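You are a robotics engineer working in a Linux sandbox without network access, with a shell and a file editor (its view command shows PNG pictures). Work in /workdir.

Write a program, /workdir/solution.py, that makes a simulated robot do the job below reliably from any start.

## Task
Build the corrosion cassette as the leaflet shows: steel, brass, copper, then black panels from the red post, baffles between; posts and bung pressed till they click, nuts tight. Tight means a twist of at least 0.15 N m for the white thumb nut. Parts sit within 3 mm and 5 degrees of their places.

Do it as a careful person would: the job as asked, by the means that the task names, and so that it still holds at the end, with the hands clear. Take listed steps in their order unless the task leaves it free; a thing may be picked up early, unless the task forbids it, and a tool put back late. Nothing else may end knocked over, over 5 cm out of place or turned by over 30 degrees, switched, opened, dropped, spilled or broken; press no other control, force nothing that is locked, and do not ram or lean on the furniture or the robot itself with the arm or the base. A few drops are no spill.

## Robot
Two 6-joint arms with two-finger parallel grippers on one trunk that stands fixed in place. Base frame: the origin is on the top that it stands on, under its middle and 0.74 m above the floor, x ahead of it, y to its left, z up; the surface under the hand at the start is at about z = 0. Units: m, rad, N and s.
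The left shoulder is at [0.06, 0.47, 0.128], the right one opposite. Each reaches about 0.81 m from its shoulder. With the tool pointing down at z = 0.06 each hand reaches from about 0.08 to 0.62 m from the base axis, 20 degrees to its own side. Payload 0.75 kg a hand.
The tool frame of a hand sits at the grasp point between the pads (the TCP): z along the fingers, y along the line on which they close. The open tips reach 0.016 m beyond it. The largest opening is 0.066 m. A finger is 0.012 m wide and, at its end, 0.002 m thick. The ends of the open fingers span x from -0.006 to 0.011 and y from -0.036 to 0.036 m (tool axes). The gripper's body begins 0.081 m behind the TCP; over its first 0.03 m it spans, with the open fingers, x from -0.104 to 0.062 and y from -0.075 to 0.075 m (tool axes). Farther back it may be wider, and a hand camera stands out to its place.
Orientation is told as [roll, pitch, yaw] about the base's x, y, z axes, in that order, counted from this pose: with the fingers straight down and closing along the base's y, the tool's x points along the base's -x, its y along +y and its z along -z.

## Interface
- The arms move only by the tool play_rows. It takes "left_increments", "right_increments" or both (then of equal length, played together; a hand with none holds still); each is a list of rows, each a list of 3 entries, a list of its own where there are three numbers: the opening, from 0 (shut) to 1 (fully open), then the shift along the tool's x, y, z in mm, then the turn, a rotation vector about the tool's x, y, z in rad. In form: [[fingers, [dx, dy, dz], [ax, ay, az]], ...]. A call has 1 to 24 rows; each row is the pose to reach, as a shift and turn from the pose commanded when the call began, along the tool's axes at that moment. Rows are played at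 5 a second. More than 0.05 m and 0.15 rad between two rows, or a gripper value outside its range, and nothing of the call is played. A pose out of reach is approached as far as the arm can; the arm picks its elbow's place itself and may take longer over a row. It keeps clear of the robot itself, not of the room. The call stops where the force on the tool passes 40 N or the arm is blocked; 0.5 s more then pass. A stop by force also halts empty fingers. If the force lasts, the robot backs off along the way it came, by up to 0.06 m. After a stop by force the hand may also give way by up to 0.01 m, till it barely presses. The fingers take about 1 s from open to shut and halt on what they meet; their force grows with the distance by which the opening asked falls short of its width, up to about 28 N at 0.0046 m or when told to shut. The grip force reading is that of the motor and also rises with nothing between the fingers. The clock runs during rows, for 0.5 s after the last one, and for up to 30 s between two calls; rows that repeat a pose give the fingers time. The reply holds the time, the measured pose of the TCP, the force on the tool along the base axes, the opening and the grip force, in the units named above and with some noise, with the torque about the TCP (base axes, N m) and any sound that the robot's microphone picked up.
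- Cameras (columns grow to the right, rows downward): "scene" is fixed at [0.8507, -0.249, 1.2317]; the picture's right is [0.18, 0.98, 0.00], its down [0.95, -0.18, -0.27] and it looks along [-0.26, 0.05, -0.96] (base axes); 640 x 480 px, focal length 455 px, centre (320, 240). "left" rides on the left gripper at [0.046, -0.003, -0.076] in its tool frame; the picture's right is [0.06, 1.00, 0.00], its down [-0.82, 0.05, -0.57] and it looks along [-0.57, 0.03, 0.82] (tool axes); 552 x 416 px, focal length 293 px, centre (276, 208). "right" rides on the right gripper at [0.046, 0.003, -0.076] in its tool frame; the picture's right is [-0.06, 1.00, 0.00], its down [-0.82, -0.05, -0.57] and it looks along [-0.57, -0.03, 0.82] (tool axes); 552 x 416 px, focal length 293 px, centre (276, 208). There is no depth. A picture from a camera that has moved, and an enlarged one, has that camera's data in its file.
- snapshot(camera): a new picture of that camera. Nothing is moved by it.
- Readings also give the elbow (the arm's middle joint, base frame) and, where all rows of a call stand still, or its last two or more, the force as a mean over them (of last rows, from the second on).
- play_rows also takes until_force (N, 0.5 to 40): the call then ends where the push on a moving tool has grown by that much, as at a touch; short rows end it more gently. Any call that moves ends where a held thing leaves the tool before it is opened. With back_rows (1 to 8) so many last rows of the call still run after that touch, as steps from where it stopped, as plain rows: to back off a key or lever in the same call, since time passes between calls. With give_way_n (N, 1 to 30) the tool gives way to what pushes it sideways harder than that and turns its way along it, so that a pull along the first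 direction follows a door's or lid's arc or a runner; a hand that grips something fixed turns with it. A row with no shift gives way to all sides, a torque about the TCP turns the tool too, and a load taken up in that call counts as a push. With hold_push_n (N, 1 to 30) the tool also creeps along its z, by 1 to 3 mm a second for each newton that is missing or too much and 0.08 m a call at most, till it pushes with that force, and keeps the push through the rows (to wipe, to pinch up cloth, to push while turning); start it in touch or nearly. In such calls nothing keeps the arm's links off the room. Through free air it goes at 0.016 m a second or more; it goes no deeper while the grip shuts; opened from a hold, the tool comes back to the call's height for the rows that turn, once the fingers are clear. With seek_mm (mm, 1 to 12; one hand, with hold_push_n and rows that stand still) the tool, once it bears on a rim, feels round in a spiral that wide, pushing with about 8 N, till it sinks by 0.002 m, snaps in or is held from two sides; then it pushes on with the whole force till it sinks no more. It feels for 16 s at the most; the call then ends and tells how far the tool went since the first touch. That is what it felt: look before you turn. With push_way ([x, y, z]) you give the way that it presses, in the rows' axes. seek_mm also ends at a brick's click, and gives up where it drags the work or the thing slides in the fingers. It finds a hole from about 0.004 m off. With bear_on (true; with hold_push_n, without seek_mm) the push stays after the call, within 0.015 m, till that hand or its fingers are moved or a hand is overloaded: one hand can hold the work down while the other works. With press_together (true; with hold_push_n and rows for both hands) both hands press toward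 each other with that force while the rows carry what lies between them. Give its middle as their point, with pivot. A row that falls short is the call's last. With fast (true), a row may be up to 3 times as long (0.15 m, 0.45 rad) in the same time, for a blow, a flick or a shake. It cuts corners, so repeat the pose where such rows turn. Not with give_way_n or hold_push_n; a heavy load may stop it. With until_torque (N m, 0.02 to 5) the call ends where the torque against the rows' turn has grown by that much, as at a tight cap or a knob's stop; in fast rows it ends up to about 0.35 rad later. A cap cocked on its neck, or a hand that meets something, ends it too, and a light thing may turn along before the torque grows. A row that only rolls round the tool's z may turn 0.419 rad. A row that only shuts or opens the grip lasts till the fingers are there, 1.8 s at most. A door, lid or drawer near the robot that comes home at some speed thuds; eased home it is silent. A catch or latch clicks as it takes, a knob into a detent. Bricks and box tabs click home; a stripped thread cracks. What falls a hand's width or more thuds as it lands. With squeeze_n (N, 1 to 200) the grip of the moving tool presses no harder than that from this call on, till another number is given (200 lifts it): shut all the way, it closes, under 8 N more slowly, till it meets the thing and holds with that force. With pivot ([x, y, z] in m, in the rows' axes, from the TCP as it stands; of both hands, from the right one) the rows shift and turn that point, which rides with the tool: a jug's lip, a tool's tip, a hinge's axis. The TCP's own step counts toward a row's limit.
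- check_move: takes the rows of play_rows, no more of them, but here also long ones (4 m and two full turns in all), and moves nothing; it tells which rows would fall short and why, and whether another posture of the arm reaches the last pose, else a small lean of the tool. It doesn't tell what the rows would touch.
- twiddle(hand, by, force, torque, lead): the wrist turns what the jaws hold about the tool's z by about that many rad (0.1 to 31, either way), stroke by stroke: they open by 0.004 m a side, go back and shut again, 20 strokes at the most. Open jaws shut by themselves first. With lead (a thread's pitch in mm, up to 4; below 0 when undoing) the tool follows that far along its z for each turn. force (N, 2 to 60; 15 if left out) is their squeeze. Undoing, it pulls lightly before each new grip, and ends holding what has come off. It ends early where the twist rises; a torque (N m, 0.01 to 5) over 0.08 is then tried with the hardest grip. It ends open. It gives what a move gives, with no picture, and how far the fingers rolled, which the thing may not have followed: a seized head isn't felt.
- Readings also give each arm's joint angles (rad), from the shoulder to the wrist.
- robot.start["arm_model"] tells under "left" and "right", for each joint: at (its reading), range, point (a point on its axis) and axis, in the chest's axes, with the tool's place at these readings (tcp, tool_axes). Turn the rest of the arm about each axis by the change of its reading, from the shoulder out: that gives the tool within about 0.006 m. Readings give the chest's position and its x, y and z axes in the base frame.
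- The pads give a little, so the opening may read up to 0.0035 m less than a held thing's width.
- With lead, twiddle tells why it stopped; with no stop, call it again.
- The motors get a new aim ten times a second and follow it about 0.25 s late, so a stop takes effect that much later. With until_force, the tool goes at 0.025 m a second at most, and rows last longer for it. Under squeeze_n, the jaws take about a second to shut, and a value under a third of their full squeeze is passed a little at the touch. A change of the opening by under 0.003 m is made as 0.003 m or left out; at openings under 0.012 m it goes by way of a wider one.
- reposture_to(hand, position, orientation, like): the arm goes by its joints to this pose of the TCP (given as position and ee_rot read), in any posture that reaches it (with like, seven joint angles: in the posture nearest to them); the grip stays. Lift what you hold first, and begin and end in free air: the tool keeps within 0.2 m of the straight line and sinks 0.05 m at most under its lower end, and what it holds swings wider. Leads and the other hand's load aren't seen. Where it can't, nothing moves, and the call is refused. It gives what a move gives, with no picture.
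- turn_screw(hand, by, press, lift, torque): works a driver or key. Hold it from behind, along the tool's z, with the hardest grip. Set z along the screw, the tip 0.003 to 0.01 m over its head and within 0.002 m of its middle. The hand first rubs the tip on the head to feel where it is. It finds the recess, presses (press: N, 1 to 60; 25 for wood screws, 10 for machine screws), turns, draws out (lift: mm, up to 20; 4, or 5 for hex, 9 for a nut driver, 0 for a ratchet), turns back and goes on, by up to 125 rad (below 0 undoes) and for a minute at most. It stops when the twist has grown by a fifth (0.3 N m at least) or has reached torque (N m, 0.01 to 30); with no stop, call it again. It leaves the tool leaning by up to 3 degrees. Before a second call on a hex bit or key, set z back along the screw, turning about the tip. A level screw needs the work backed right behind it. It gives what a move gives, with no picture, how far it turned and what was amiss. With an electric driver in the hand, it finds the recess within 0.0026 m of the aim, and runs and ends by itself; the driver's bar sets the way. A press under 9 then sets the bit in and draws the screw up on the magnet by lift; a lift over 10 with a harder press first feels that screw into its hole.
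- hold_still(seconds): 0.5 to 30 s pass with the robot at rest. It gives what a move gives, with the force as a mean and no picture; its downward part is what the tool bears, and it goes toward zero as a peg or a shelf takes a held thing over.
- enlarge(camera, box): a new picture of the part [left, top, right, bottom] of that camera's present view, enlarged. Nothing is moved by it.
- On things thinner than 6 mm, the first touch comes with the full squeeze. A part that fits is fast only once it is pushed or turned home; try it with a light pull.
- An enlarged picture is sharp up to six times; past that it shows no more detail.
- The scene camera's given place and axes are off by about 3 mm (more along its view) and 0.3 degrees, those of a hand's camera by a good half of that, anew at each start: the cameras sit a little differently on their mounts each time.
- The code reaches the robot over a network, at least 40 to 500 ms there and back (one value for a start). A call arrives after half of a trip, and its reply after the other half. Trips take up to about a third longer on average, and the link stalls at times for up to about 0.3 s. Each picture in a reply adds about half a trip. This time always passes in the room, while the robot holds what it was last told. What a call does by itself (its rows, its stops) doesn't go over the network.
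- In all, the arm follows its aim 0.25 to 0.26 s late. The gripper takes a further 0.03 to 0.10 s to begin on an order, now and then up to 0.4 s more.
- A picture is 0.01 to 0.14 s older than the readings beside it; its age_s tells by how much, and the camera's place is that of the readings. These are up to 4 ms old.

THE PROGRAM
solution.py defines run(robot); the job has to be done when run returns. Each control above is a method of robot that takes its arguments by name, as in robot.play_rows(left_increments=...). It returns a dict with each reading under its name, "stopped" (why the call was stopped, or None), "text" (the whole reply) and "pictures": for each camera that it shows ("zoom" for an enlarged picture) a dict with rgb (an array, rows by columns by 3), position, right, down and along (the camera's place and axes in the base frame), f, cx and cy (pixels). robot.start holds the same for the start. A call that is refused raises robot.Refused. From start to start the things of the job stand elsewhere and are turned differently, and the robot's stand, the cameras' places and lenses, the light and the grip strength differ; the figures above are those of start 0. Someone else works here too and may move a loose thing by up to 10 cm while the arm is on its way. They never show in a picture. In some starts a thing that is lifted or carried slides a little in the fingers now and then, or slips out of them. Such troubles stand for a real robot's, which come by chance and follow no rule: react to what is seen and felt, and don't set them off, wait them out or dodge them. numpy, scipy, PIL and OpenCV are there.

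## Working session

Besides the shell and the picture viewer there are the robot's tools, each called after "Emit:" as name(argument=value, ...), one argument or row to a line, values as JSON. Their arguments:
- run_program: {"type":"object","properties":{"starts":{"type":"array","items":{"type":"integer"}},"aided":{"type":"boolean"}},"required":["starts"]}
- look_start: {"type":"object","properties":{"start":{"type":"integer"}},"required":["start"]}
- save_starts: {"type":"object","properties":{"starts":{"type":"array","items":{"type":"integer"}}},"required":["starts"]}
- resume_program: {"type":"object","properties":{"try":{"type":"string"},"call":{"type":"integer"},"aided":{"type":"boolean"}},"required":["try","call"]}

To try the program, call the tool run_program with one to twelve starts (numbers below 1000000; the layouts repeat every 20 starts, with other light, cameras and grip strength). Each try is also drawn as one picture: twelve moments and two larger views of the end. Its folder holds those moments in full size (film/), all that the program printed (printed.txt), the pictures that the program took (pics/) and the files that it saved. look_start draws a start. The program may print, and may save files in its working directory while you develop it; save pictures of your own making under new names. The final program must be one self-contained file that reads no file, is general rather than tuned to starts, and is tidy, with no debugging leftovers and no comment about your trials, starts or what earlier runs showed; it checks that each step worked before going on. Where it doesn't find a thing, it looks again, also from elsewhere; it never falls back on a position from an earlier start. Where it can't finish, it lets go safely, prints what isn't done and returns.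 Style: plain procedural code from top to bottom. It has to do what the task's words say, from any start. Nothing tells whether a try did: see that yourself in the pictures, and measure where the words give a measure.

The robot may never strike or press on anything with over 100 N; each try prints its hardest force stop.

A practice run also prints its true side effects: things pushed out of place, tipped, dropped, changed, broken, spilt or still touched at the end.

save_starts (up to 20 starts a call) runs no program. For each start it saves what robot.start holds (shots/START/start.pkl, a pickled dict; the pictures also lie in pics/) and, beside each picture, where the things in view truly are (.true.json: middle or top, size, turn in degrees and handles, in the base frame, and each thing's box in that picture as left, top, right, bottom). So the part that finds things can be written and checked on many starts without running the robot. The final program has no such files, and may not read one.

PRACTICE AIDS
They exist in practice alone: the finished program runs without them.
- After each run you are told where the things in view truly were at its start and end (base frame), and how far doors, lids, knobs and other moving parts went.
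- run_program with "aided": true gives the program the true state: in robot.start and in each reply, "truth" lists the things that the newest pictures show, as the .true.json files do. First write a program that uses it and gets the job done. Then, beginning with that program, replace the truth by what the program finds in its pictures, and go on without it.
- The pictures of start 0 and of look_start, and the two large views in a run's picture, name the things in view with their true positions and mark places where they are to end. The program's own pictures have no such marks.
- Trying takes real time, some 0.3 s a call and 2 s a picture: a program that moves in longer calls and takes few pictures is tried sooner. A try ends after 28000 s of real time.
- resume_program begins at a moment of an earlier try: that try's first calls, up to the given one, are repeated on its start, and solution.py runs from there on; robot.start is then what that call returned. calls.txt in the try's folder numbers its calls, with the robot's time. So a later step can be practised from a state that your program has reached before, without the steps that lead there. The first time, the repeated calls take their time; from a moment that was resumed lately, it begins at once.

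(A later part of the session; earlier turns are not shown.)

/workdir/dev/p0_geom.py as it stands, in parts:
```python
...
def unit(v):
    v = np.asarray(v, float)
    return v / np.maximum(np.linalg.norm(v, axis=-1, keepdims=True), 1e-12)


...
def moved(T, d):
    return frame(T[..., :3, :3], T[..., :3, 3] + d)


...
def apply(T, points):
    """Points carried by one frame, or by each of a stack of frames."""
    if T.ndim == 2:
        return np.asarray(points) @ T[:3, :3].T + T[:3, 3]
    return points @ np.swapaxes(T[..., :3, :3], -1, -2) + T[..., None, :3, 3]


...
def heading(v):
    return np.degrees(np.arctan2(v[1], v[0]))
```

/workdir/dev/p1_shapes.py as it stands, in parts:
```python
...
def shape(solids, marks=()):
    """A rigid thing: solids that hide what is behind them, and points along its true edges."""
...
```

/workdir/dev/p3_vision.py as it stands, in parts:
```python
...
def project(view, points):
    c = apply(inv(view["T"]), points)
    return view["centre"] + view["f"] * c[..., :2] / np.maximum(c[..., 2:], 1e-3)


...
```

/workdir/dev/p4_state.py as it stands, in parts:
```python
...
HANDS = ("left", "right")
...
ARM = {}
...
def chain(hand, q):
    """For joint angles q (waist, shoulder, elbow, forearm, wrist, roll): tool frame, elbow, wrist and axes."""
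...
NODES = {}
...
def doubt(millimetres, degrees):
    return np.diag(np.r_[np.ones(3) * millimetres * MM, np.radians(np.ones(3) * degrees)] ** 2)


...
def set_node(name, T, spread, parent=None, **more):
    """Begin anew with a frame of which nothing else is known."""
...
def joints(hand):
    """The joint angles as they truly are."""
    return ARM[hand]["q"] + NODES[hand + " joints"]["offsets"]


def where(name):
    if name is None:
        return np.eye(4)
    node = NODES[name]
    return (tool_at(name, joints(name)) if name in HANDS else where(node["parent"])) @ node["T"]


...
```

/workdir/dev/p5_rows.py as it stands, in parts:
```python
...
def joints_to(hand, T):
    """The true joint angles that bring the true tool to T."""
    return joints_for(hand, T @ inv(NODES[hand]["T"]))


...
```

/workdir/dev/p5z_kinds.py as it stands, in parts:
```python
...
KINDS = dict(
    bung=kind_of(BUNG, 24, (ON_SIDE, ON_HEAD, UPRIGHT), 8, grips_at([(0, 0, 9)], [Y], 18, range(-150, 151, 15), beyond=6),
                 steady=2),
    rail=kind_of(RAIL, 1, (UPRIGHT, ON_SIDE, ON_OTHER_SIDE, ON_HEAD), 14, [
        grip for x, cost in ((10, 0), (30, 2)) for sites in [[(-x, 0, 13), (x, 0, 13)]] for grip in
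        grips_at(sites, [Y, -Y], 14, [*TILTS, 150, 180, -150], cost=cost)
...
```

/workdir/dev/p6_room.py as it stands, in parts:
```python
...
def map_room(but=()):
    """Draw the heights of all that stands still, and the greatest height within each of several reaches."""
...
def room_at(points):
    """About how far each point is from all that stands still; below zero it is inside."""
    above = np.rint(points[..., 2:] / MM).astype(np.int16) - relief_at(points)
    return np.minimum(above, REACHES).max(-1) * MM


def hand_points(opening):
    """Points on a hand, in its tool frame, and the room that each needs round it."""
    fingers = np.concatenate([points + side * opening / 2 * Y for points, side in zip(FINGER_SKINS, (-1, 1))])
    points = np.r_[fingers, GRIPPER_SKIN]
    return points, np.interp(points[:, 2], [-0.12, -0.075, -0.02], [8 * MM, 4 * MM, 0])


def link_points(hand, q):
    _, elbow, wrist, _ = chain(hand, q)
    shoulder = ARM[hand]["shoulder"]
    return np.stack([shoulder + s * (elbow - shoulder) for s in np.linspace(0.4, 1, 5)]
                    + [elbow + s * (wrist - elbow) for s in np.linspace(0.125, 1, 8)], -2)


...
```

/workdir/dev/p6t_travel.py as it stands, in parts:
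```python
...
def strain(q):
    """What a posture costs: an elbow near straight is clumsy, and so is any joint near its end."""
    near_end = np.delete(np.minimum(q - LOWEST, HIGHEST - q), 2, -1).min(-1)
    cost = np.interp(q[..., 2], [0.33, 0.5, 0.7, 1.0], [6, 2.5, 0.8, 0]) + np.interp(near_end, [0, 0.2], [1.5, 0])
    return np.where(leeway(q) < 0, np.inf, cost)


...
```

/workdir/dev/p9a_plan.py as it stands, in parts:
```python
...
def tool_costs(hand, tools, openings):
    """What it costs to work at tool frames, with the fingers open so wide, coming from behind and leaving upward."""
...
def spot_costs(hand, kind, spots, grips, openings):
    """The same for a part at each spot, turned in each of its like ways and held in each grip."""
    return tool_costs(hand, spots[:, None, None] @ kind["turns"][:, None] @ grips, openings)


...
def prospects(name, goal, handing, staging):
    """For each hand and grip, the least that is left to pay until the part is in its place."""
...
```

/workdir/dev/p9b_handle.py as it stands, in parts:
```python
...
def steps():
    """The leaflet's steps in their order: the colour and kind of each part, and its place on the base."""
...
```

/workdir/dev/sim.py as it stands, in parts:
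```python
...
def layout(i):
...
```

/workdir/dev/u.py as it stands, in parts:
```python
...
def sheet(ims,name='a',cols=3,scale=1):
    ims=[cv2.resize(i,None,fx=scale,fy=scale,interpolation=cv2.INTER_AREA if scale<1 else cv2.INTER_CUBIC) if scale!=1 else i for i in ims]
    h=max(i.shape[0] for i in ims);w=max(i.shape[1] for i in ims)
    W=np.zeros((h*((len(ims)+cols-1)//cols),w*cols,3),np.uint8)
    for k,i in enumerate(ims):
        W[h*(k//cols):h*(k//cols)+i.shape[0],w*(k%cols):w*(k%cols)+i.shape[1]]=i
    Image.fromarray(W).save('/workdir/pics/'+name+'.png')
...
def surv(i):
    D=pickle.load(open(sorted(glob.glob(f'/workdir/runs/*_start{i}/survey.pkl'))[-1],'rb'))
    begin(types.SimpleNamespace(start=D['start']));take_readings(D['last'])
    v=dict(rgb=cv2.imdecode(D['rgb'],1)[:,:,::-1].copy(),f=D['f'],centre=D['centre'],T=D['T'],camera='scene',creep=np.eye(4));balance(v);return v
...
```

```bash
cd /workdir/dev; cat p9a_plan.py p9b_handle.py sim.py dbg.py mk.sh
```

```text
# ---------------------------------------------------------------- planning: which hand, which grip, and what lies between

STANDOFF = shift(0, 0, -45)
GAPE, SLACK = 13 * MM, 6 * MM
HANDOVER, STAGING = 3.0, 4.0


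def crowding(room):
    return np.where(room < -1.5 * MM, np.inf, np.interp(room / MM, [-1.5, 0, 2, 4, 7, 12], [10, 5, 2.5, 1.2, 0.4, 0]))


def tool_costs(hand, tools, openings):
    """What it costs to work at tool frames, with the fingers open so wide, coming from behind and leaving upward."""
    q = joints_to(hand, tools)
    costs, openings = strain(q), np.broadcast_to(openings, q.shape[:-1])
    good = np.isfinite(costs)
    for near in (moved(tools[good], 0.04 * Z), tools[good] @ STANDOFF):
        costs[good] += 0.3 * strain(joints_to(hand, near))
    flat = costs.reshape(-1)
    for opening in np.unique(openings):
        points, needs = hand_points(opening)
        chosen = np.flatnonzero(np.isfinite(costs) & (openings == opening))
        for some in np.array_split(chosen, len(chosen) // 500 + 1):
            room = (room_at(apply(tools.reshape(-1, 4, 4)[some], points)) - needs).min(-1, initial=1)
            links = room_at(link_points(hand, q.reshape(-1, 6)[some])).min(-1, initial=1) - 0.045
            flat[some] += crowding(np.minimum(room, links))
    return costs


def spot_costs(hand, kind, spots, grips, openings):
    """The same for a part at each spot, turned in each of its like ways and held in each grip."""
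    return tool_costs(hand, spots[:, None, None] @ kind["turns"][:, None] @ grips, openings)


def pair_costs(kind, grips, widths):
    """What it costs the other hand to take over from each of the grips, by each like turn and grip of its own."""
    pairs = inv(grips)[:, None, None] @ kind["turns"][:, None] @ kind["grips"]
    apart = np.degrees(np.arccos(pairs[..., 2, 2].clip(-1, 1)))
    costs = np.where((apart > 44) & (apart < 151), np.abs(apart - 90) / 60 + 8 * (kind["size"] < 0.02), np.inf)
    for width in np.unique(kind["widths"]):
        points, needs = (column[::2] for column in hand_points(width + GAPE))
        for k, own in enumerate(widths):
            chosen = np.isfinite(costs[k]) & (kind["widths"] == width)
            taker = apply(pairs[k][chosen], points)
            folded = np.abs(taker[..., 1:2]) * Y + taker * [1, 0, 1]
            gaps = [gap_to(GRIPPER, taker) - 6 * MM] + [gap_to(FINGERS[1], folded - o / 2 * Y) for o in (own, own + GAPE)]
            costs[k][chosen] += crowding((np.min(gaps, 0) - needs).min(-1, initial=1) - 2 * MM)
    return costs + HANDOVER


def free_spots(kind):
    """Flat, empty places that both arms come near, with the part set down on them in each steady way."""
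    points = np.array([(x, y, 0) for x in np.arange(0.24, 0.66, 0.01) for y in np.arange(-0.4, 0.4, 0.01)])
    relief = relief_at(points)
    around = relief_at(points[:, None] + ring_points(0.026, 0))[..., 0]
    points[:, 2] = relief[:, 0] * MM
    flat = (relief[:, REACHES == 28][:, 0] <= relief[:, 0] + 1) & (around.min(1) >= relief[:, 0] - 1) & (relief[:, 0] < 22)
    far = np.max([np.linalg.norm(points - ARM[hand]["shoulder"], axis=1) for hand in HANDS], 0)
    chosen = []
    for k in np.argsort(far + 0.0004 * (relief[:, -3:] - relief[:, :1]).mean(1)):
        if flat[k] and len(chosen) < 10 and all(np.linalg.norm(points[k] - other) > 0.055 for other in chosen):
            chosen.append(points[k])
    poses = [frame(turn(Z, yaw)) @ pose for pose in kind["rests"][:kind["steady"]]
             for yaw in (range(0, 360, 20) if abs(pose[2, 2]) < 0.5 else [0])]
    poses = [moved(T, -apply(T, kind["middle"]) * [1, 1, 0] - apply(T, kind["hull"])[:, 2].min() * Z) for T in poses]
    return np.array([moved(T, point) for point in chosen for T in poses]).reshape(-1, 4, 4)


def prospects(name, goal, handing, staging):
    """For each hand and grip, the least that is left to pay until the part is in its place."""
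    kind = NODES[name]["kind"]
    goal = moved(where("base") @ goal, kind["drop"] * Z)
    left = {hand: spot_costs(hand, kind, goal[None], kind["grips"], kind["widths"] + SLACK).min((0, 1)) + kind["costs"]
            for hand in HANDS}
    spots = free_spots(kind) if staging and kind["steady"] else np.zeros((0, 4, 4))
    at_spots = {hand: spot_costs(hand, kind, spots, kind["grips"], kind["widths"] + GAPE).min(1) for hand in HANDS}
    if handing and "pairs" not in kind:
        kind["pairs"] = pair_costs(kind, kind["grips"], kind["widths"]).min(1)
    for _ in range(3):
        from_spots = np.min([(at_spots[hand] + left[hand]).min(1) for hand in HANDS], 0) + STAGING
        for hand in HANDS:
            onward = (at_spots[hand] + from_spots[:, None]).min(0, initial=np.inf)
            if handing:
                onward = np.minimum(onward, (kind["pairs"] + left[OTHER[hand]]).min(1))
            left[hand] = np.minimum(left[hand], onward + kind["costs"])
    return dict(left=left, goal=goal, spots=spots, from_spots=from_spots)


def least(costs):
    """The least of the costs and where it stands."""
    if not costs.size:
        return np.inf, None
    return costs.min(), np.unravel_index(costs.argmin(), costs.shape)


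def best_take(name, plan):
    """The cost, hand, grip and width with which to take up a part."""
    kind, options = NODES[name]["kind"], []
    for hand in HANDS:
        costs = spot_costs(hand, kind, where(name)[None], kind["grips"], kind["widths"] + GAPE)[0] + plan["left"][hand]
        cost, (t, g) = least(costs + RANDOM.uniform(0, 0.01 + NODES[name].get("misses", 0), costs.shape))
        options.append((cost, hand, kind["turns"][t] @ kind["grips"][g], kind["widths"][g]))
    return min(options, key=lambda option: option[0])


def best_next(name, plan, handing):
    """The cost of going on with a held part, what to do with it next, and where or with which grip."""
    node = NODES[name]
    kind, hand, grip, width = node["kind"], node["parent"], inv(node["T"])[None], node["width"]
    cost, (_, t, _) = least(spot_costs(hand, kind, plan["goal"][None], grip, width + SLACK))
    options = [(cost, "insert", kind["turns"][t])]
    cost, at = least(spot_costs(hand, kind, plan["spots"], grip, width + GAPE)[..., 0] + plan["from_spots"][:, None])
    if at:
        options.append((cost, "set down", plan["spots"][at[0]] @ kind["turns"][at[1]]))
    if handing:
        costs = pair_costs(kind, grip, [width])[0] + plan["left"][OTHER[hand]]
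        order = [np.unravel_index(k, costs.shape) for k in np.argsort(costs, None)[:6] if np.isfinite(costs.flat[k])]
        options.append((costs.min(), "hand over", [(kind["turns"][t] @ kind["grips"][g], kind["widths"][g]) for t, g in order]))
    return min(options, key=lambda option: option[0])


def meeting(name, grip):
    """Joint angles for the hand that holds a part, at which the other hand can take it in this grip."""
    giver, count = NODES[name]["parent"], 6000
    taker, pair = OTHER[giver], NODES[name]["T"] @ grip
    places = RANDOM.uniform([0.3, -0.25, 0.1], [0.58, 0.25, 0.3], (count, 3))
    tools = frame(Rotation.from_quat(RANDOM.normal(size=(count, 4))).as_matrix(), places)
    q = {giver: joints_to(giver, tools), taker: joints_to(taker, tools @ pair)}
    costs = strain(q[giver]) + strain(q[taker]) + 0.3 * strain(joints_to(taker, tools @ pair @ STANDOFF))
    costs += 0.3 * strain(joints_to(giver, tools @ STANDOFF)) + 12 * places[:, 2] + 0.01 * relief_at(places)[:, -4]
    costs += 0.3 * (np.abs(q[giver][:, 3]) + np.abs(q[taker][:, 3]))
    for k in np.argsort(costs)[:150]:
        links = {hand: link_points(hand, q[hand][k]) for hand in HANDS}
        bodies = {giver: apply(tools[k], load_points(giver)[0]), taker: apply(tools[k] @ pair, hand_points(0.03)[0])}
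        apart = min(cKDTree(links[hand]).query(np.r_[links[OTHER[hand]], bodies[OTHER[hand]]])[0].min() for hand in HANDS)
        room = min(min(room_at(bodies[hand]).min(), room_at(links[hand]).min() - 0.04) for hand in HANDS)
        if np.isfinite(costs[k]) and apart > 0.1 and room > 0.027:
            return q[giver][k]
    return None


# ---------------------------------------------------------------- handling parts

class Lost(Trouble):
    """A part is not where it was thought to be."""


def in_tool_axes(name, millimetres, degrees):
    """A doubt about a held part that is given at the pads, along the tool's axes."""
    carry = adjoint(inv(NODES[name]["T"]) @ shift(3, 0, 12))
    return carry @ doubt(np.array(millimetres), np.array(degrees)) @ carry.T


def hold(hand, name, grip, width):
    """Note a part as held. The pads centre it and square it; along them it stays as it was met."""
    met = step_of(inv(where(hand)) @ where(name) @ grip) * [1, 0, 1, 0, 1, 0]
    for arm in ARM.values():
        arm["holds"] = None if arm["holds"] == name else arm["holds"]
    set_node(name, frame_of(met) @ inv(grip), np.zeros((6, 6)), hand, width=width, known=True)
    loosen(name, in_tool_axes(name, [1.2, 0.5, 1.2], [2.5, 2.5, 1.5]))
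    ARM[hand]["holds"] = name


def let_go(hand, parent, spread):
    name = ARM[hand]["holds"]
    set_fingers(hand, NODES[name]["width"] + SLACK)
    ARM[hand]["holds"] = None
    attach(name, parent)
    loosen(name, spread)


def back_off(hand):
    play(hand, line_to(hand, where(hand) @ STANDOFF), free=False)


def look(camera, names, points, stray=None):
    """Take a picture of some points and measure some things in it; tells whether the last of them is there."""
    view = picture_of(camera, points)
    for name in names[:-1]:
        measure(name, view, stray=doubt(6, 2))
    return measure(names[-1], view, stray=stray)


def close_in(hand, name, grip, width, supports):
    """Come up to a part, look at it, put the fingers round it and shut them."""
    ARM[hand]["opening"] = min(FULL_OPENING, width + 36 * MM)
    travel(hand, joints_to(hand, where(name) @ grip @ STANDOFF), NODES[name]["parent"] not in HANDS)
    points = corners_of(name)
    points = np.r_[points, apply(where(name) @ grip, patch((-30, 30), (-30, 30), [15]))]
    if not look(hand, supports + [name], points, doubt(12, 12)):
        raise Lost(name)
    ARM[hand]["opening"] = min(FULL_OPENING, width + GAPE)
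    settle(hand, where(name) @ grip @ shift(0, 0, -28), 2 * MM)
    settle(hand, where(name) @ grip, 1.0 * MM, 4)
    set_fingers(hand, 0)
    say('shut', hand, name, width * 1e3, ARM[hand]["width"] * 1e3, LINK["reply"][hand + "_grasp_force"], step_of(inv(where(hand)) @ where(name) @ grip)[:3] * 1e3)
    if not max(width - 4.5 * MM, 0.1 * MM) < ARM[hand]["width"] < width + 2.5 * MM:
        set_fingers(hand, width + GAPE)
        back_off(hand)
        raise Lost(name)


def take(hand, name, grip, width):
    """Take up a part and lift it clear."""
    map_room()
    close_in(hand, name, grip, width, ["base", "board", "rack"])
    hold(hand, name, grip, width)
    play(hand, line_to(hand, moved(where(hand), 0.035 * Z), 6 * MM), free=False)
    map_room()
    check_hold(name)


def check_hold(name):
    """Make sure that a part is still in its hand, and see how it sits there."""
    hand = NODES[name]["parent"]
    if ARM[hand]["width"] < max(NODES[name]["width"] - 4.5 * MM, 0.1 * MM):
        raise Lost(name)
    return look(hand, [name], corners_of(name), in_tool_axes(name, [8, 1, 8], [4, 15, 2]))


def hand_over(name, grips):
    """Pass a part to the other hand, in the first of the grips for which the arms can meet."""
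    giver = NODES[name]["parent"]
    taker = OTHER[giver]
    for grip, width in grips:
        posture = meeting(name, grip)
        if posture is not None:
            break
    else:
        raise Trouble("the hands cannot meet")
    travel(giver, posture)
    loosen(name, in_tool_axes(name, [1, 0.2, 1], [1, 2, 0.5]))
    check_hold(name)
    close_in(taker, name, grip, width, [])
    set_fingers(giver, NODES[name]["width"] + GAPE)
    hold(taker, name, grip, width)
    back_off(giver)
    check_hold(name)


def tool_for(name, T):
    """The tool frame that brings a held part to T."""
    return T @ inv(NODES[name]["T"])


def set_down(name, spot):
    """Put a part down for a while."""
    hand = NODES[name]["parent"]
    travel(hand, joints_to(hand, tool_for(name, moved(spot, 0.03 * Z))))
    check_hold(name)
    settle(hand, tool_for(name, moved(spot, 6 * MM * Z)), 2 * MM)
    play(hand, line_to(hand, tool_for(name, moved(spot, -2 * MM * Z)), 3 * MM), free=False)
    let_go(hand, None, doubt(1.5, 4))
    set_fingers(hand, NODES[name]["width"] + 2 * GAPE)
    back_off(hand)
    map_room()
    if not look(hand, [name], corners_of(name), doubt(15, 25)):
        raise Lost(name)


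def seat_points(name, goal):
    """Points on the lower end of a held part, and points round the mouth of its place."""
    kind = NODES[name]["kind"]
    low = kind["skin"][kind["skin"][:, 2] < kind["skin"][:, 2].min() + 22 * MM]
    low = low[RANDOM.permutation(len(low))[:40]]
    mouth = apply(where("base") @ goal, low * [1, 1, 0] + (low[:, 2].min() + kind["depth"] + 2 * MM) * Z)
    return apply(where(name), low), mouth


def watch(name, goal):
    """See from both hands how a held part stands over its place."""
    hand = NODES[name]["parent"]
    groups = seat_points(name, goal)
    points = np.r_[corners_of(name), groups[1], apply(where("base") @ goal, patch((-35, 35), (-35, 35), [0]))]
    stray = in_tool_axes(name, [8, 1, 8], [4, 15, 2])
    seen = [look(camera, ["base", name], points, stray) for camera in (OTHER[hand], hand)]
    if not any(seen):
        raise Lost(name)


def insert(name, goal):
    """Lower a held part into its place and let go of it."""
    hand, kind = NODES[name]["parent"], NODES[name]["kind"]
    other = OTHER[hand]

    def above(height):
        return tool_for(name, moved(where("base") @ goal, height * Z))

    travel(hand, joints_to(hand, above(kind["depth"] + 20 * MM)))
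    loosen(name, in_tool_axes(name, [1, 0.2, 1], [1, 2, 0.5]))
    ARM[other]["opening"] = FULL_OPENING
    own = unit((where(hand + " lens")[:3, 3] - where(name)[:3, 3]) * [1, 1, 0])
    aim_camera(other, seat_points(name, goal), max(0.15, 1.8 * kind["size"]),
               lambda ways: 4 * np.abs(ways[:, 2] - 0.62) + 1.5 * (ways @ own) ** 2, [name], 4.0)
    watch(name, goal)
    for attempt in range(4):
        settle(hand, above(kind["depth"] + 5 * MM), 1.5 * MM)
        watch(name, goal)
        settle(hand, above(kind["depth"] + 3 * MM), 0.8 * MM)
        say('hover', step_of(inv(where("base") @ goal) @ where(name)) * 1e3, np.sqrt(np.diag(spread_against(name, "base"))) * 1e3)
        for height in (kind["depth"] - 7 * MM, kind["drop"] - 1.5 * MM):
            play(hand, line_to(hand, above(height), 2.5 * MM), free=False)
            short = (inv(where("base") @ goal) @ where(name))[2, 3] - height
            say('down', height * 1e3, step_of(inv(where("base") @ goal) @ where(name)) * 1e3, LINK["reply"][hand + "_wrist_force"])
        loosen(name, in_tool_axes(name, [1, 0.3, 1], [2, 2, 1]))
        watch(name, goal)
        say('seen', step_of(inv(where("base") @ goal) @ where(name)) * 1e3)
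        if (inv(where("base") @ goal) @ where(name))[2, 3] < max(kind["drop"] + 2 * MM, kind["depth"] - 5 * MM):
            break
        play(hand, line_to(hand, moved(where(hand), 8 * MM * Z), 4 * MM), free=False)
    let_go(hand, "base", doubt(1.5, 2))
    back_off(hand)
    points = corners_of(name)
    for camera in (other, hand):
        look(camera, ["base", name], points, doubt(8, 8))
    say('END', name, step_of(inv(where("base") @ goal) @ where(name)) * 1e3)
    set_node(name, goal, doubt(0.3, 0.5), "base", fast=kind is KINDS["rail"], done=True)


def bring(names, goal):
    """Bring one of these parts to a place on the base."""
    for _ in range(8):
        held = [name for name in names if NODES[name]["parent"] in HANDS]
        names = held or names
        map_room(names if len(names) == 1 else ())
        for handing, staging, enough in ((False, False, 4.5), (True, False, 11), (True, True, np.inf)):
            plan = prospects(names[0], goal, handing, staging)
            options = []
            for name in names:
                map_room([name])
                options.append((best_next(name, plan, handing) if held else best_take(name, plan)) + (name,))
            option = min(options, key=lambda entry: entry[0])
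            if option[0] < enough:
                break
        else:
            raise Trouble(f"no way to handle the {names[0]}")
        name = option[-1]
        say('PLAN', name, option[0], option[1])
        map_room()
        if not held:
            take(option[1], name, *option[2:4])
        elif option[1] == "hand over":
            hand_over(name, option[2])
        elif option[1] == "set down":
            set_down(name, option[2])
        else:
            return insert(name, goal @ option[2])


def steps():
    """The leaflet's steps in their order: the colour and kind of each part, and its place on the base."""
    return ([("orange", "bung", shift(-80, -48, 18)), ("blue", "rail", shift(0, -24, 18)),
             ("blue", "rail", shift(0, 24, 18) @ frame(turn(Z, 180)))]
            + [(colour, "panel", shift(x, 0, 26)) for colour, x in zip(PANEL_ORDER, SLOTS)]
            + [("red", "post", shift(-148, 0, 18)), ("green", "post", shift(148, 0, 18)), ("grey", "keeper", shift(0, 0, 87))]
            + [("white", "nut", shift(x, 0, 99)) for x in (-148, 148)] + [("purple", "tag", shift(70, -52, 18))])


def do_step(colour, kind, goal):
    bring([name for name, node in NODES.items()
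           if node.get("kind") is KINDS[kind] and node["colour"] == colour and not node.get("done")], goal)
# dry run of the planning on a layout: perfect arms, no pictures
exec(open('/workdir/dev/u.py').read())
from lay import truth
import time,traceback
VERB=0
def say(*a):
    if VERB or a[0]=='PLAN': OUT.append(a)
def teleport(hand,path,free=True,**o):
    ARM[hand]['q']=np.array(path[-1]);ARM[hand]['width']=max(ARM[hand]['opening'],NODES[ARM[hand]['holds']]['width'] if ARM[hand]['holds'] else 0)
    if np.isnan(ARM[hand]['q']).any(): raise Exception('nan')
play=teleport
def set_fingers(hand,opening,**o):
    ARM[hand]['opening']=min(opening,FULL_OPENING);ARM[hand]['width']=ARM[hand]['opening'] if opening else WANT[0]
_ci=close_in;WANT=[0]
def close_in(hand,name,grip,width,*a,**k):
    WANT[0]=width;_ci(hand,name,grip,width,*a,**k);OUT.append(('g',hand[0],round(angle(where(hand)[:3,2],-Z)),round(joints(hand)[2],2)))
_lg=let_go
def let_go(hand,*a,**k):
    OUT.append(('p',hand[0],round(angle(where(hand)[:3,2],-Z)),round(joints(hand)[2],2)));_lg(hand,*a,**k)
look=lambda *a,**k:True
def layout(i):
    shot(i);tr=truth(i);g=lambda n:[t for t in tr if t['name']==n]
    tf=lambda t:frame(turn(Z,t['yaw']),np.r_[t['centre'][:2],0])
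    B=tf(g('cassette base')[0]);K=tf(g('keeper bar')[0]);K=K if K[0,0]>0 else K@frame(turn(Z,180));R=tf(g('purple lot tag')[0])@shift(-30,-152,0)
    for n,f,T in(('base',BASE,B),('rack',RACK,R),('board',BOARD,K),('leaflet',LEAFLET,frame(p=[B[0,3]-.16-.07*abs(B[0,0]),B[1,3]+.02,0]))): set_node(n,T,doubt(1,1),form=f,known=True)
    cols='white brass white - white black steel copper copper steel black brass'.split()
    for k,(x,y) in enumerate(RACK_SLOTS):
        if cols[k]!='-': add_part(f'panel {k}','panel',cols[k],'rack',shift(x,y,6))
    add_part('tag','tag','purple','rack',shift(30,152,6));add_part('keeper','keeper','grey','board',shift(0,0,14))
    for c,(x,y) in zip(('red','green'),CUPS): add_part(c+' post','post',c,'board',shift(x,y,20))
    r=np.random.default_rng(i)
    for k,t in enumerate(g('slotted rail')):
        T=tf(t);T=T@frame(turn(Z,180));add_part(f'rail {k+1}','rail','blue','base',inv(B)@moved(T,(t['centre'][2]-.011)*Z));attach(f'rail {k+1}',None)
    add_part('nut 1','nut','white','board',shift(6.5,52,6))
    P=LOOSE.get(i,((r.uniform(.3,.62),K[1,3]+r.uniform(.11,.16)),(K[0,3]+.16,K[1,3]+r.uniform(-.1,-.05))))
    for n,p,pose in(('nut 2',P[0],np.eye(4)),('bung',P[1],frame(turn(Z,r.uniform(0,360))@turn(X,90)))):
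        map_room();add_part(n,n.split()[0],'white' if 'nut' in n else 'orange','base',inv(B)@let_rest(KINDS[n.split()[0]],moved(pose,np.r_[p,0])[None])[0]);attach(n,None)
    for h in HANDS: ARM[h]['q']=resting_posture(h)
    map_room()
LOOSE={0:((.672,.262),(.700,.330)),1:((.519,.358),(.318,.329)),2:((.574,.076),(.612,-.103)),3:((.24,.293),(.622,.073)),4:((.642,.163),(.66,.264)),5:((.392,.519),(.658,.482)),6:((.621,.449),(.624,.268)),7:((.509,.474),(.626,.199)),8:((.451,.458),(.646,.066)),9:((.592,.476),(.431,.442))}
if __name__=='__main__':
  for i in map(int,sys.argv[1].split(',')):
    layout(i);t=time.time();line=f'L{i} '
    for k,st in enumerate(steps()):
        OUT=[]
        try: do_step(*st)
        except Trouble as e:
            OUT.append(('X',e));n=[n for n in NODES if NODES[n].get('kind') is KINDS[st[1]] and NODES[n]['colour']==st[0] and not NODES[n].get('done')][0]
            set_node(n,st[2],doubt(.3,.3),'base',done=True)
            for h in HANDS: ARM[h].update(holds=None,q=resting_posture(h))
        c=[o[2] for o in OUT if o[0]=='PLAN'][:1]
        line+=f"{st[1][:3]}[{c[0] if c else np.inf:.0f}]"+''.join(f"{o[1].upper() if o[0]=='g' else '>'}{o[2]}" +(f"b{o[3]:.1f}"[0:4].replace('b0','b') if o[3]<.65 else '') if o[0] in 'gp' else f"!{o[1]}!" if o[0]=='X' else '' for o in OUT)+' '
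    print(line,round(time.time()-t),'s',flush=True)


# ---- dev logging
import pickle, time, copy, traceback
LOG=[];TXT=[];T0=time.time()
def say(*a):
    TXT.append(f'[{len(LOG)}] '+' '.join(str(np.round(x,2).tolist()) if isinstance(x,(np.ndarray,float,np.floating)) else str(x) for x in a))
_call=call
def call(control,**a):
    r=_call(control,**a)
    e=dict(name=control,args=a,r={k:v for k,v in r.items() if k!='pictures'},n=len(LOG),last={k:v for k,v in LINK['reply'].items() if k not in('pictures','text','truth')},fits=[])
    e['pics']={k:{**p,'rgb':cv2.imencode('.jpg',p['rgb'][:,:,::-1],[1,93])[1]} for k,p in r.get('pictures',{}).items()} or None
    e['arm']={h:{k:copy.copy(ARM[h][k]) for k in('q','aim','lag','lead','opening','holds','width')} for h in HANDS}
    e['where']={k:where(k) for k in NODES if 'joints' not in k};e['known']=[k for k in NODES if NODES[k].get('known')]
    e['offsets']={h:NODES[h+' joints']['offsets'] for h in HANDS}
    LOG.append(e)
    if r.get('stopped'): say('STOP',r['stopped'])
    if 'sound' in r.get('text','').lower() or 'click' in r.get('text','').lower(): say('SOUND',[l for l in r['text'].split('\n') if 'sound' in l.lower() or 'click' in l.lower()])
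    return r
_try_fit=try_fit
def try_fit(name,view,*a,**k):
    f=_try_fit(name,view,*a,**k)
    if LOG and LOG[-1]['pics']: LOG[-1]['fits'].append(dict(name=name,rel=inv(view['T'])@f['T'],share=f['share'],count=f['count'],step=f['step'],info=f['information']))
    return f
_measure=measure
def measure(name,view,*a,**k):
    r=_measure(name,view,*a,**k)
    if LOG[-1]['fits'] and r is not None:
        f=LOG[-1]['fits'][-1];say('  fit',view['camera'],name,r,f['share'],f['count'],np.round(f['step'][:3]*1e3,1),np.round(np.degrees(f['step'][3:]),1))
    return r
def save():
    open('log.txt','w').write('\n'.join(TXT)+'\n');pickle.dump(dict(log=LOG,start=LINK['robot'].start),open('log.pkl','wb'))
def snap_state(name='state'):
    keep=lambda d:{k:v for k,v in d.items() if k not in('kind','form')}
    pickle.dump(dict(n=len(LOG),nodes={k:keep(v) for k,v in NODES.items()},P=BELIEF['P'],arm=ARM),open(name+'.pkl','wb'))
#!/bin/bash
# usage: mk.sh extra files...  -> ../solution.py
cd /workdir/dev; cat $(ls p[0-9]*.py) "$@" > ../solution.py; python3 -m pyflakes ../solution.py 2>/dev/null | head; python3 -c "import ast;ast.parse(open('../solution.py').read())"
```

```bash
cd /workdir/dev; cat u.py v.py e7.py lay.py; ls /workdir /workdir/runs* 2>/dev/null | head -40
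```

```text
import glob,pickle,types,sys
from PIL import Image
from scipy.optimize import least_squares
for _f in sorted(glob.glob('/workdir/dev/p[0-9]*.py')): exec(compile(open(_f).read(),_f,'exec'))
np.set_printoptions(linewidth=200,suppress=True,precision=2)
def load(run):
    f=sorted(glob.glob(f'/workdir/runs/{run}*/log.pkl'))[0]
    D=pickle.load(open(f,'rb'));begin(types.SimpleNamespace(start=D['start']));return D['log']
def pic(e):
    p=dict(list(e['pics'].values())[0])
    if p['rgb'].ndim<3: p['rgb']=cv2.imdecode(p['rgb'],1)[:,:,::-1].copy()
    return p
def vw(e): return view_of(pic(e),e['where'][e['args']['camera']+' lens'])
def sheet(ims,name='a',cols=3,scale=1):
    ims=[cv2.resize(i,None,fx=scale,fy=scale,interpolation=cv2.INTER_AREA if scale<1 else cv2.INTER_CUBIC) if scale!=1 else i for i in ims]
    h=max(i.shape[0] for i in ims);w=max(i.shape[1] for i in ims)
    W=np.zeros((h*((len(ims)+cols-1)//cols),w*cols,3),np.uint8)
    for k,i in enumerate(ims):
        W[h*(k//cols):h*(k//cols)+i.shape[0],w*(k%cols):w*(k%cols)+i.shape[1]]=i
    Image.fromarray(W).save('/workdir/pics/'+name+'.png')
def overlay(view,things,screens=(),scale=1,col=(255,0,255),im=None):
    if im is None: im=cv2.resize(view['rgb'],None,fx=scale,fy=scale,interpolation=cv2.INTER_CUBIC).copy()
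    pts,_=visible_edges(view,things,screens,4000)
    for u in project(view,pts):
        cv2.circle(im,tuple(np.rint((u+0.5)*scale-0.5).astype(int).tolist()),0 if scale<2 else 1,col,-1)
    return im
def label(im,t):
    im=np.ascontiguousarray(im);cv2.putText(im,str(t),(4,16),0,.5,(0,0,0),3);cv2.putText(im,str(t),(4,16),0,.5,(255,255,0),1);return im
def plot(series,name='a',w=700,h=200,cols=2):
    ims=[]
    for title,ys in series:
        im=np.full((h,w,3),255,np.uint8);lo=min(np.min(y) for y in ys);hi=max(np.max(y) for y in ys)+1e-9
        for y,c in zip(ys,[(255,0,0),(0,0,255),(0,160,0),(0,0,0)]):
            P=np.c_[np.linspace(5,w-5,len(y)),h-5-(np.array(y)-lo)/(hi-lo)*(h-25)].astype(np.int32)
            cv2.polylines(im,[P],False,c,1,cv2.LINE_AA)
            for p in P: cv2.circle(im,tuple(p.tolist()),2,c,-1)
        cv2.putText(im,f'{title} [{lo:.1f},{hi:.1f}]',(5,14),0,.5,(0,0,0));cv2.rectangle(im,(0,0),(w-1,h-1),(0,0,0));ims.append(im)
    sheet(ims,name,cols)
def scatter(series,name='a',w=420,h=300,cols=3):
    ims=[]
    for title,x,y in series:
        im=np.full((h,w,3),255,np.uint8);x=np.array(x);y=np.array(y)
        for a,b in zip(x,y): cv2.circle(im,(int(5+(a-x.min())/(np.ptp(x)+1e-9)*(w-10)),int(h-5-(b-y.min())/(np.ptp(y)+1e-9)*(h-25))),2,(200,0,0),-1)
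        cv2.putText(im,f'{title} x[{x.min():.1f},{x.max():.1f}] y[{y.min():.1f},{y.max():.1f}]',(5,14),0,.45,(0,0,0));cv2.rectangle(im,(0,0),(w-1,h-1),(0,0,0));ims.append(im)
    sheet(ims,name,cols)
def shot(i): 
    s=pickle.load(open(f'/workdir/shots/{i}/start.pkl','rb'));begin(types.SimpleNamespace(start=s));return s
def surv(i):
    D=pickle.load(open(sorted(glob.glob(f'/workdir/runs/*_start{i}/survey.pkl'))[-1],'rb'))
    begin(types.SimpleNamespace(start=D['start']));take_readings(D['last'])
    v=dict(rgb=cv2.imdecode(D['rgb'],1)[:,:,::-1].copy(),f=D['f'],centre=D['centre'],T=D['T'],camera='scene',creep=np.eye(4));balance(v);return v
def area(v,w=900):
    c=crop(v,WORK_AREA)['rgb'];return cv2.resize(c,None,fx=w/c.shape[1],fy=w/c.shape[1],interpolation=cv2.INTER_AREA)
DEBUG=True
def form_of(n):
    w=n.split()
    return dict(base=BASE,rack=RACK,board=BOARD,leaflet=LEAFLET).get(n) or (KINDS[w[0]] if w[0] in KINDS else KINDS[w[-1]])['form']
def show(L,ids,cols=3,scale=1,prior=False,name='a'):
    ims=[]
    for k in ids:
        e=L[k];v=vw(e);v['T']=np.eye(4);im=v['rgb'].copy()
        for f in e['fits']:
            if f['name'] in HANDS: continue
            if prior: im=overlay(v,[(form_of(f['name']),f['rel']@inv(frame_of(f['step'])))],col=(0,255,255),im=im)
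            im=overlay(v,[(form_of(f['name']),f['rel'])],im=im)
        if scale!=1: im=cv2.resize(im,None,fx=scale,fy=scale,interpolation=cv2.INTER_AREA)
        ims.append(label(im,f"{k} {e['args']['camera']} "+' '.join(f"{f['name']}:{f['share']:.2f}" for f in e['fits'][:3])))
    sheet(ims,name,cols)
def pics_in(L,a=0,b=10**9): return [e['n'] for e in L if e['pics'] and e['name'] in('snapshot','enlarge') and a<=e['n']<=b]
exec(open('/workdir/dev/u.py').read())
# usage: v.py run from to [cols scale prior]
L=load(sys.argv[1]);a=sys.argv[2:]
ids=[int(x) for x in a[0].split(',')] if ',' in a[0] else pics_in(L,*map(int,a[0].split('-')))
show(L,ids,int(a[1]) if len(a)>1 else 3,float(a[2]) if len(a)>2 else 1,len(a)>3)


def run(robot):
    begin(robot)
    try:
        take_stock()
        for h in HANDS: say(h,np.degrees(NODES[h+' joints']['offsets']),np.degrees(np.sqrt(np.diag(BELIEF['P'])[NODES[h+' joints']['at']])),step_of(inv(ARM[h]['mount'])@NODES[h+' lens']['T'])*1e3)
        for h in HANDS:
            for w in (.066,.045,.024,.012,0):
                set_fingers(h,w);call('hold_still',seconds=1);call('snapshot',camera=h)
        for n in NODES:
            if is_known(n): say(n,NODES[n].get('colour'),where(n)[:3,3]*1e3,heading(where(n)[:3,0]))
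    except Exception: print(traceback.format_exc())
    finally: say('time',time.time()-T0);save()
import json,glob,numpy as np
def truth(i):
    out={}
    for f in glob.glob(f'/workdir/shots/{i%20}/pics/*.true.json'):
        for t in json.load(open(f))['things']: out[(t['name'],tuple(t['centre']))]=t
    return list(out.values())
if __name__=='__main__':
  for i in range(20):
    b=[t for t in truth(i) if t['name']=='cassette base'][0]
    a=np.radians(b['yaw']);R=np.array([[np.cos(a),-np.sin(a)],[np.sin(a),np.cos(a)]]);c=np.array(b['centre'][:2])
    s=f"{i:2d} {c} {b['yaw']:5.0f} "
    for n,p in dict(red=(-148,0),green=(148,0),bung=(-80,-48),tag=(70,-52),s0=(-100,0),mid=(0,0),s10=(100,0)).items():
        q=c+R@np.array(p)/1000
        s+=f"{n} {np.hypot(*(q-[.06,.47]))*1000:.0f}/{np.hypot(*(q-[.06,-.47]))*1000:.0f} "
    print(s)
/workdir:
dev
pics
runs
shots
solution.py
start0

/workdir/runs:
002_start0
003_start0
004_start0
004_start9
005_start9
006_start12
006_start9
007_start9
008_start9
009_start9
010_start0
010_start1
010_start2
010_start3
010_start4
010_start5
010_start6
010_start7
010_start8
010_start9
011_start0
011_start3
012_start3
```

View /workdir/start0/pics/000_scene.png

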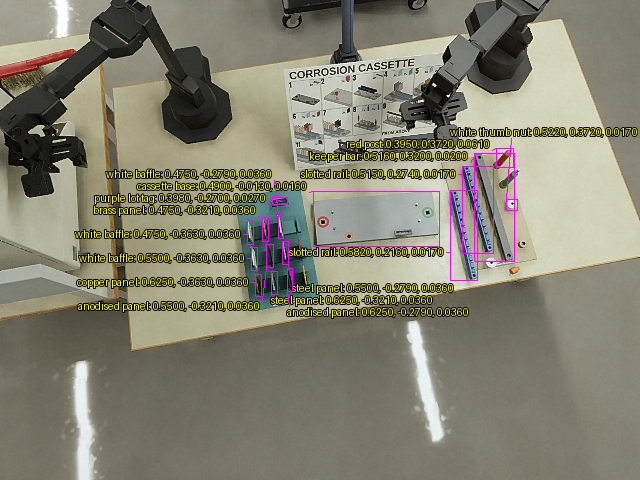

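```bash
cd /workdir/dev; cat > t17.py <<'E'
import sys;sys.argv=['x','9']
src=open('/workdir/dev/sim.py').read().split("if __name__")[0];exec(src)
layout(9)
st=steps()
# place the first ones
def put(k):
    c,kind,g=st[k];n=[n for n in NODES if NODES[n].get('kind') is KINDS[kind] and NODES[n]['colour']==c and not NODES[n].get('done')][0]
    set_node(n,g,doubt(.3,.3),'base',done=True)
for k in range(9): put(k)
print(where('base')[:3,3],heading(where('base')[:3,0]),where('rack')[:3,3])
names=['panel 7','panel 8'];map_room()
kind=KINDS['panel']
for h in (False,True):
    plan=prospects(names[0],st[9][2],h,False)
    for hand in HANDS: print(hand,plan['left'][hand])
for n in names:
    map_room([n])
    for hand in HANDS: print(n,hand,spot_costs(hand,kind,where(n)[None],kind['grips'],kind['widths']+GAPE)[0].min(0))
print([(round(g[1,3]*1e3),round(np.degrees(np.arctan2(g[1,2],-g[2,2])))) for g in kind['grips']])
E
python3 t17.py
```

```text
[ 0.48 -0.02  0.  ] 89.99999999999999 [ 0.55 -0.3   0.  ]
left [inf inf inf inf inf inf inf inf inf inf inf inf inf inf inf inf inf inf inf inf inf inf inf inf inf inf inf inf inf inf inf inf inf inf inf inf inf]
right [inf inf inf inf inf inf inf inf inf inf inf inf inf inf inf inf inf inf inf inf inf inf inf inf inf inf inf inf inf inf inf inf inf inf inf inf inf]
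left [inf inf inf inf inf inf inf inf inf inf inf inf inf inf inf inf inf inf inf inf inf inf inf inf inf inf inf inf inf inf inf inf inf inf inf inf inf]
right [inf inf inf inf inf inf inf inf inf inf inf inf inf inf inf inf inf inf inf inf inf inf inf inf inf inf inf inf inf inf inf inf inf inf inf inf inf]
panel 7 left [inf inf inf inf inf inf inf inf inf inf inf inf inf inf inf inf inf inf inf inf inf inf inf inf inf inf inf inf inf inf inf inf inf inf inf inf inf]
panel 7 right [0.   0.18 0.   0.   0.98 0.   0.    inf  inf  inf 8.56 0.   0.19 0.   0.03 0.58 0.   0.   3.55  inf  inf  inf  inf 0.93 0.   0.16 0.   0.   0.76 0.   0.   1.36  inf  inf  inf  inf  inf]
panel 8 left [inf inf inf inf inf inf inf inf inf inf inf inf inf inf inf inf inf inf inf inf inf inf inf inf inf inf inf inf inf inf inf inf inf inf inf inf inf]
panel 8 right [ inf  inf 0.   0.36  inf 2.37 0.75  inf  inf  inf  inf  inf  inf 0.   0.77  inf 2.11 0.72  inf  inf  inf  inf  inf 5.83  inf  inf 0.04 0.05 4.44 2.86 0.95  inf  inf  inf  inf  inf  inf]
[(5, -60), (4, -45), (1, -30), (-1, -15), (-3, 0), (-5, 15), (-7, 30), (-8, 45), (-8, 60), (-5, -90), (-6, -75), (-8, -60), (-9, -45), (-12, -30), (-14, -15), (-16, 0), (-18, 15), (-20, 30), (-21, 45), (-21, 60), (-22, 75), (-21, 90), (21, -90), (20, -75), (18, -60), (17, -45), (14, -30), (12, -15), (10, 0), (8, 15), (6, 30), (5, 45), (5, 60), (4, 75), (5, 90), (0, 0), (0, 0)]
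```

```bash
cd /workdir/dev; cat >> t17.py <<'E'
map_room()
goal=where('base')@st[9][2]
for hand in HANDS:
  for t in kind['turns']:
    tools=goal@t@kind['grips'][:9];q=joints_to(hand,tools)
    pts,needs=hand_points(.009)
    print(hand);print(np.c_[q,strain(q),strain(joints_to(hand,moved(tools,.04*Z))),strain(joints_to(hand,tools@STANDOFF)),1e3*(room_at(apply(tools,pts))-needs).min(-1)])
E
python3 t17.py | tail -42
```

```text
panel 8 right [ inf  inf 0.   0.36  inf 2.37 0.75  inf  inf  inf  inf  inf  inf 0.   0.77  inf 2.11 0.72  inf  inf  inf  inf  inf 5.83  inf  inf 0.04 0.05 4.44 2.86 0.95  inf  inf  inf  inf  inf  inf]
[(5, -60), (4, -45), (1, -30), (-1, -15), (-3, 0), (-5, 15), (-7, 30), (-8, 45), (-8, 60), (-5, -90), (-6, -75), (-8, -60), (-9, -45), (-12, -30), (-14, -15), (-16, 0), (-18, 15), (-20, 30), (-21, 45), (-21, 60), (-22, 75), (-21, 90), (21, -90), (20, -75), (18, -60), (17, -45), (14, -30), (12, -15), (10, 0), (8, 15), (6, 30), (5, 45), (5, 60), (4, 75), (5, 90), (0, 0), (0, 0)]
left
[[ -1.09   0.96   1.02   1.2    0.97  -1.73   0.     0.06   0.   -10.  ]
 [ -1.03   0.97   0.85   0.8    1.01  -1.37   0.39   0.57   0.21  -4.  ]
 [ -0.97   1.06   0.58   0.45   1.22  -1.06   1.86   3.69   1.66   0.  ]
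 [ -0.9    1.33   0.     0.2    1.65  -0.86    inf    inf    inf   2.  ]
 [ -0.83   1.33   0.     0.     1.81  -0.83    inf    inf    inf   3.  ]
 [ -0.77   1.35   0.    -0.2    1.97  -0.83    inf    inf    inf   3.  ]
 [ -0.72   1.39   0.    -0.4    2.12  -0.87    inf    inf    inf   0.  ]
 [ -0.68   1.45   0.    -0.61   2.26  -0.94    inf    inf    inf   0.  ]
 [ -0.66   1.51   0.    -0.86   2.37  -1.06    inf    inf    inf  -5.  ]]
left
[[-0.66  1.5   0.   -0.87  2.37  2.07   inf   inf   inf -5.  ]
 [-0.69  1.44  0.   -0.62  2.26  2.19   inf   inf   inf  0.  ]
 [-0.73  1.39  0.   -0.4   2.12  2.27   inf   inf   inf  0.  ]
 [-0.78  1.35  0.   -0.2   1.97  2.3    inf   inf   inf  2.  ]
 [-0.84  1.33  0.    0.    1.81  2.3    inf   inf   inf  3.  ]
 [-0.9   1.33  0.    0.21  1.65  2.27   inf   inf   inf  3.  ]
 [-0.97  1.05  0.62  0.46  1.2   2.06  1.52  2.61  1.33  0.  ]
 [-1.04  0.97  0.88  0.81  1.    1.75  0.33  0.5   0.15  0.  ]
 [-1.09  0.97  1.03  1.21  0.96  1.39  0.    0.01  0.   -3.  ]]
right
[[  1.09   0.99   0.97  -1.18   0.98   1.71   0.08   0.19   0.   -10.  ]
 [  1.04   1.     0.8   -0.79   1.04   1.35   0.54   0.73   0.35  -4.  ]
 [  0.97   1.1    0.5   -0.45   1.26   1.05   2.59   5.92   2.31   0.  ]
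 [  0.9    1.33   0.    -0.21   1.65   0.87    inf    inf    inf   2.  ]
 [  0.84   1.33   0.     0.     1.81   0.84    inf    inf    inf   3.  ]
 [  0.78   1.36   0.     0.2    1.97   0.84    inf    inf    inf   3.  ]
 [  0.73   1.39   0.     0.4    2.12   0.88    inf    inf    inf   0.  ]
 [  0.69   1.45   0.     0.62   2.25   0.95    inf    inf    inf   0.  ]
 [  0.66   1.51   0.     0.86   2.36   1.07    inf    inf    inf  -5.  ]]
right
[[ 0.67  1.5   0.    0.87  2.37 -2.06   inf   inf   inf -5.  ]
 [ 0.7   1.44  0.    0.62  2.25 -2.18   inf   inf   inf  0.  ]
 [ 0.73  1.39  0.    0.4   2.12 -2.26   inf   inf   inf  0.  ]
 [ 0.79  1.35  0.    0.2   1.97 -2.29   inf   inf   inf  2.  ]
 [ 0.85  1.33  0.    0.    1.81 -2.3    inf   inf   inf  3.  ]
 [ 0.91  1.33  0.   -0.21  1.65 -2.26   inf   inf   inf  3.  ]
 [ 0.98  1.09  0.54 -0.46  1.24 -2.07  2.16  4.57  1.95  0.  ]
 [ 1.05  1.    0.82 -0.8   1.03 -1.77  0.47  0.66  0.29  0.  ]
 [ 1.1   0.99  0.98 -1.19  0.98 -1.41  0.05  0.15  0.   -3.  ]]
```

```bash
cd /workdir/dev; cat >> t17.py <<'E'
hand='left';tools=goal@kind['turns'][1]@kind['grips'][:9];q=joints_to(hand,tools)
print(1e3*room_at(link_points(hand,q))[6:]);print(link_points(hand,q)[7]);print(where('leaflet')[:3,3])
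print(tool_costs(hand,tools,.009)); print(tool_costs(hand,tools,kind['widths'][:9]+SLACK))
print(spot_costs(hand,kind,goal[None],kind['grips'],kind['widths']+SLACK)[0,:,:9])
E
python3 t17.py | tail -22
```

```text
 [ 1.1   0.99  0.98 -1.19  0.98 -1.41  0.05  0.15  0.   -3.  ]]
[[85. 85. 85. 65. 38. 38. 50. 65. 69. 85. 85. 85. 85.]
 [85. 85. 85. 65. 44. 34. 38. 44. 50. 62. 65. 72. 85.]
 [85. 85. 85. 65. 44. 28. 21. 28. 28. 38. 38. 42. 50.]]
[[0.11 0.38 0.2 ]
 [0.13 0.35 0.22]
 [0.15 0.32 0.25]
 [0.17 0.29 0.28]
 [0.19 0.25 0.3 ]
 [0.21 0.22 0.29]
 [0.22 0.19 0.28]
 [0.24 0.16 0.27]
 [0.26 0.13 0.26]
 [0.28 0.1  0.25]
 [0.3  0.07 0.24]
 [0.32 0.04 0.23]
 [0.33 0.   0.22]]
[0.32 0.   0.  ]
[inf inf inf inf inf inf inf inf inf]
[inf inf inf inf inf inf inf inf inf]
[[inf inf inf inf inf inf inf inf inf]
 [inf inf inf inf inf inf inf inf inf]]
```

```bash
cd /workdir/dev; cat > t18.py <<'E'
exec(open('/workdir/dev/u.py').read())
ims=[]
for i in (9,6):
    v=surv(i)
    for hand in ('left',):
        q=joints(hand);T,e,w,ax=chain(hand,q);s=ARM[hand]['shoulder']
        im=v['rgb'].copy();im=np.clip((im/255.)**.55*255,0,255).astype(np.uint8)
        for a,b in((s,e),(e,w)):
            for t in np.linspace(0,1,7):
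                p=a+t*(b-a);n=unit(np.cross(ax[1],b-a))
                for d,c in((ax[1],(255,0,0)),(n,(0,255,0))):
                    u=project(v,np.array([p-.03*d,p+.03*d])).astype(int);cv2.line(im,tuple(u[0].tolist()),tuple(u[1].tolist()),c,1)
        u=project(v,np.array([s,e,w]));lo=(u.min(0)-90).clip(0).astype(int);hi=(u.max(0)+90).astype(int)
        c=im[lo[1]:hi[1],lo[0]:hi[0]];ims.append(cv2.resize(c,None,fx=450/c.shape[0],fy=450/c.shape[0]))
sheet(ims,cols=2)
E
python3 t18.py
```

```text
(no output)
```

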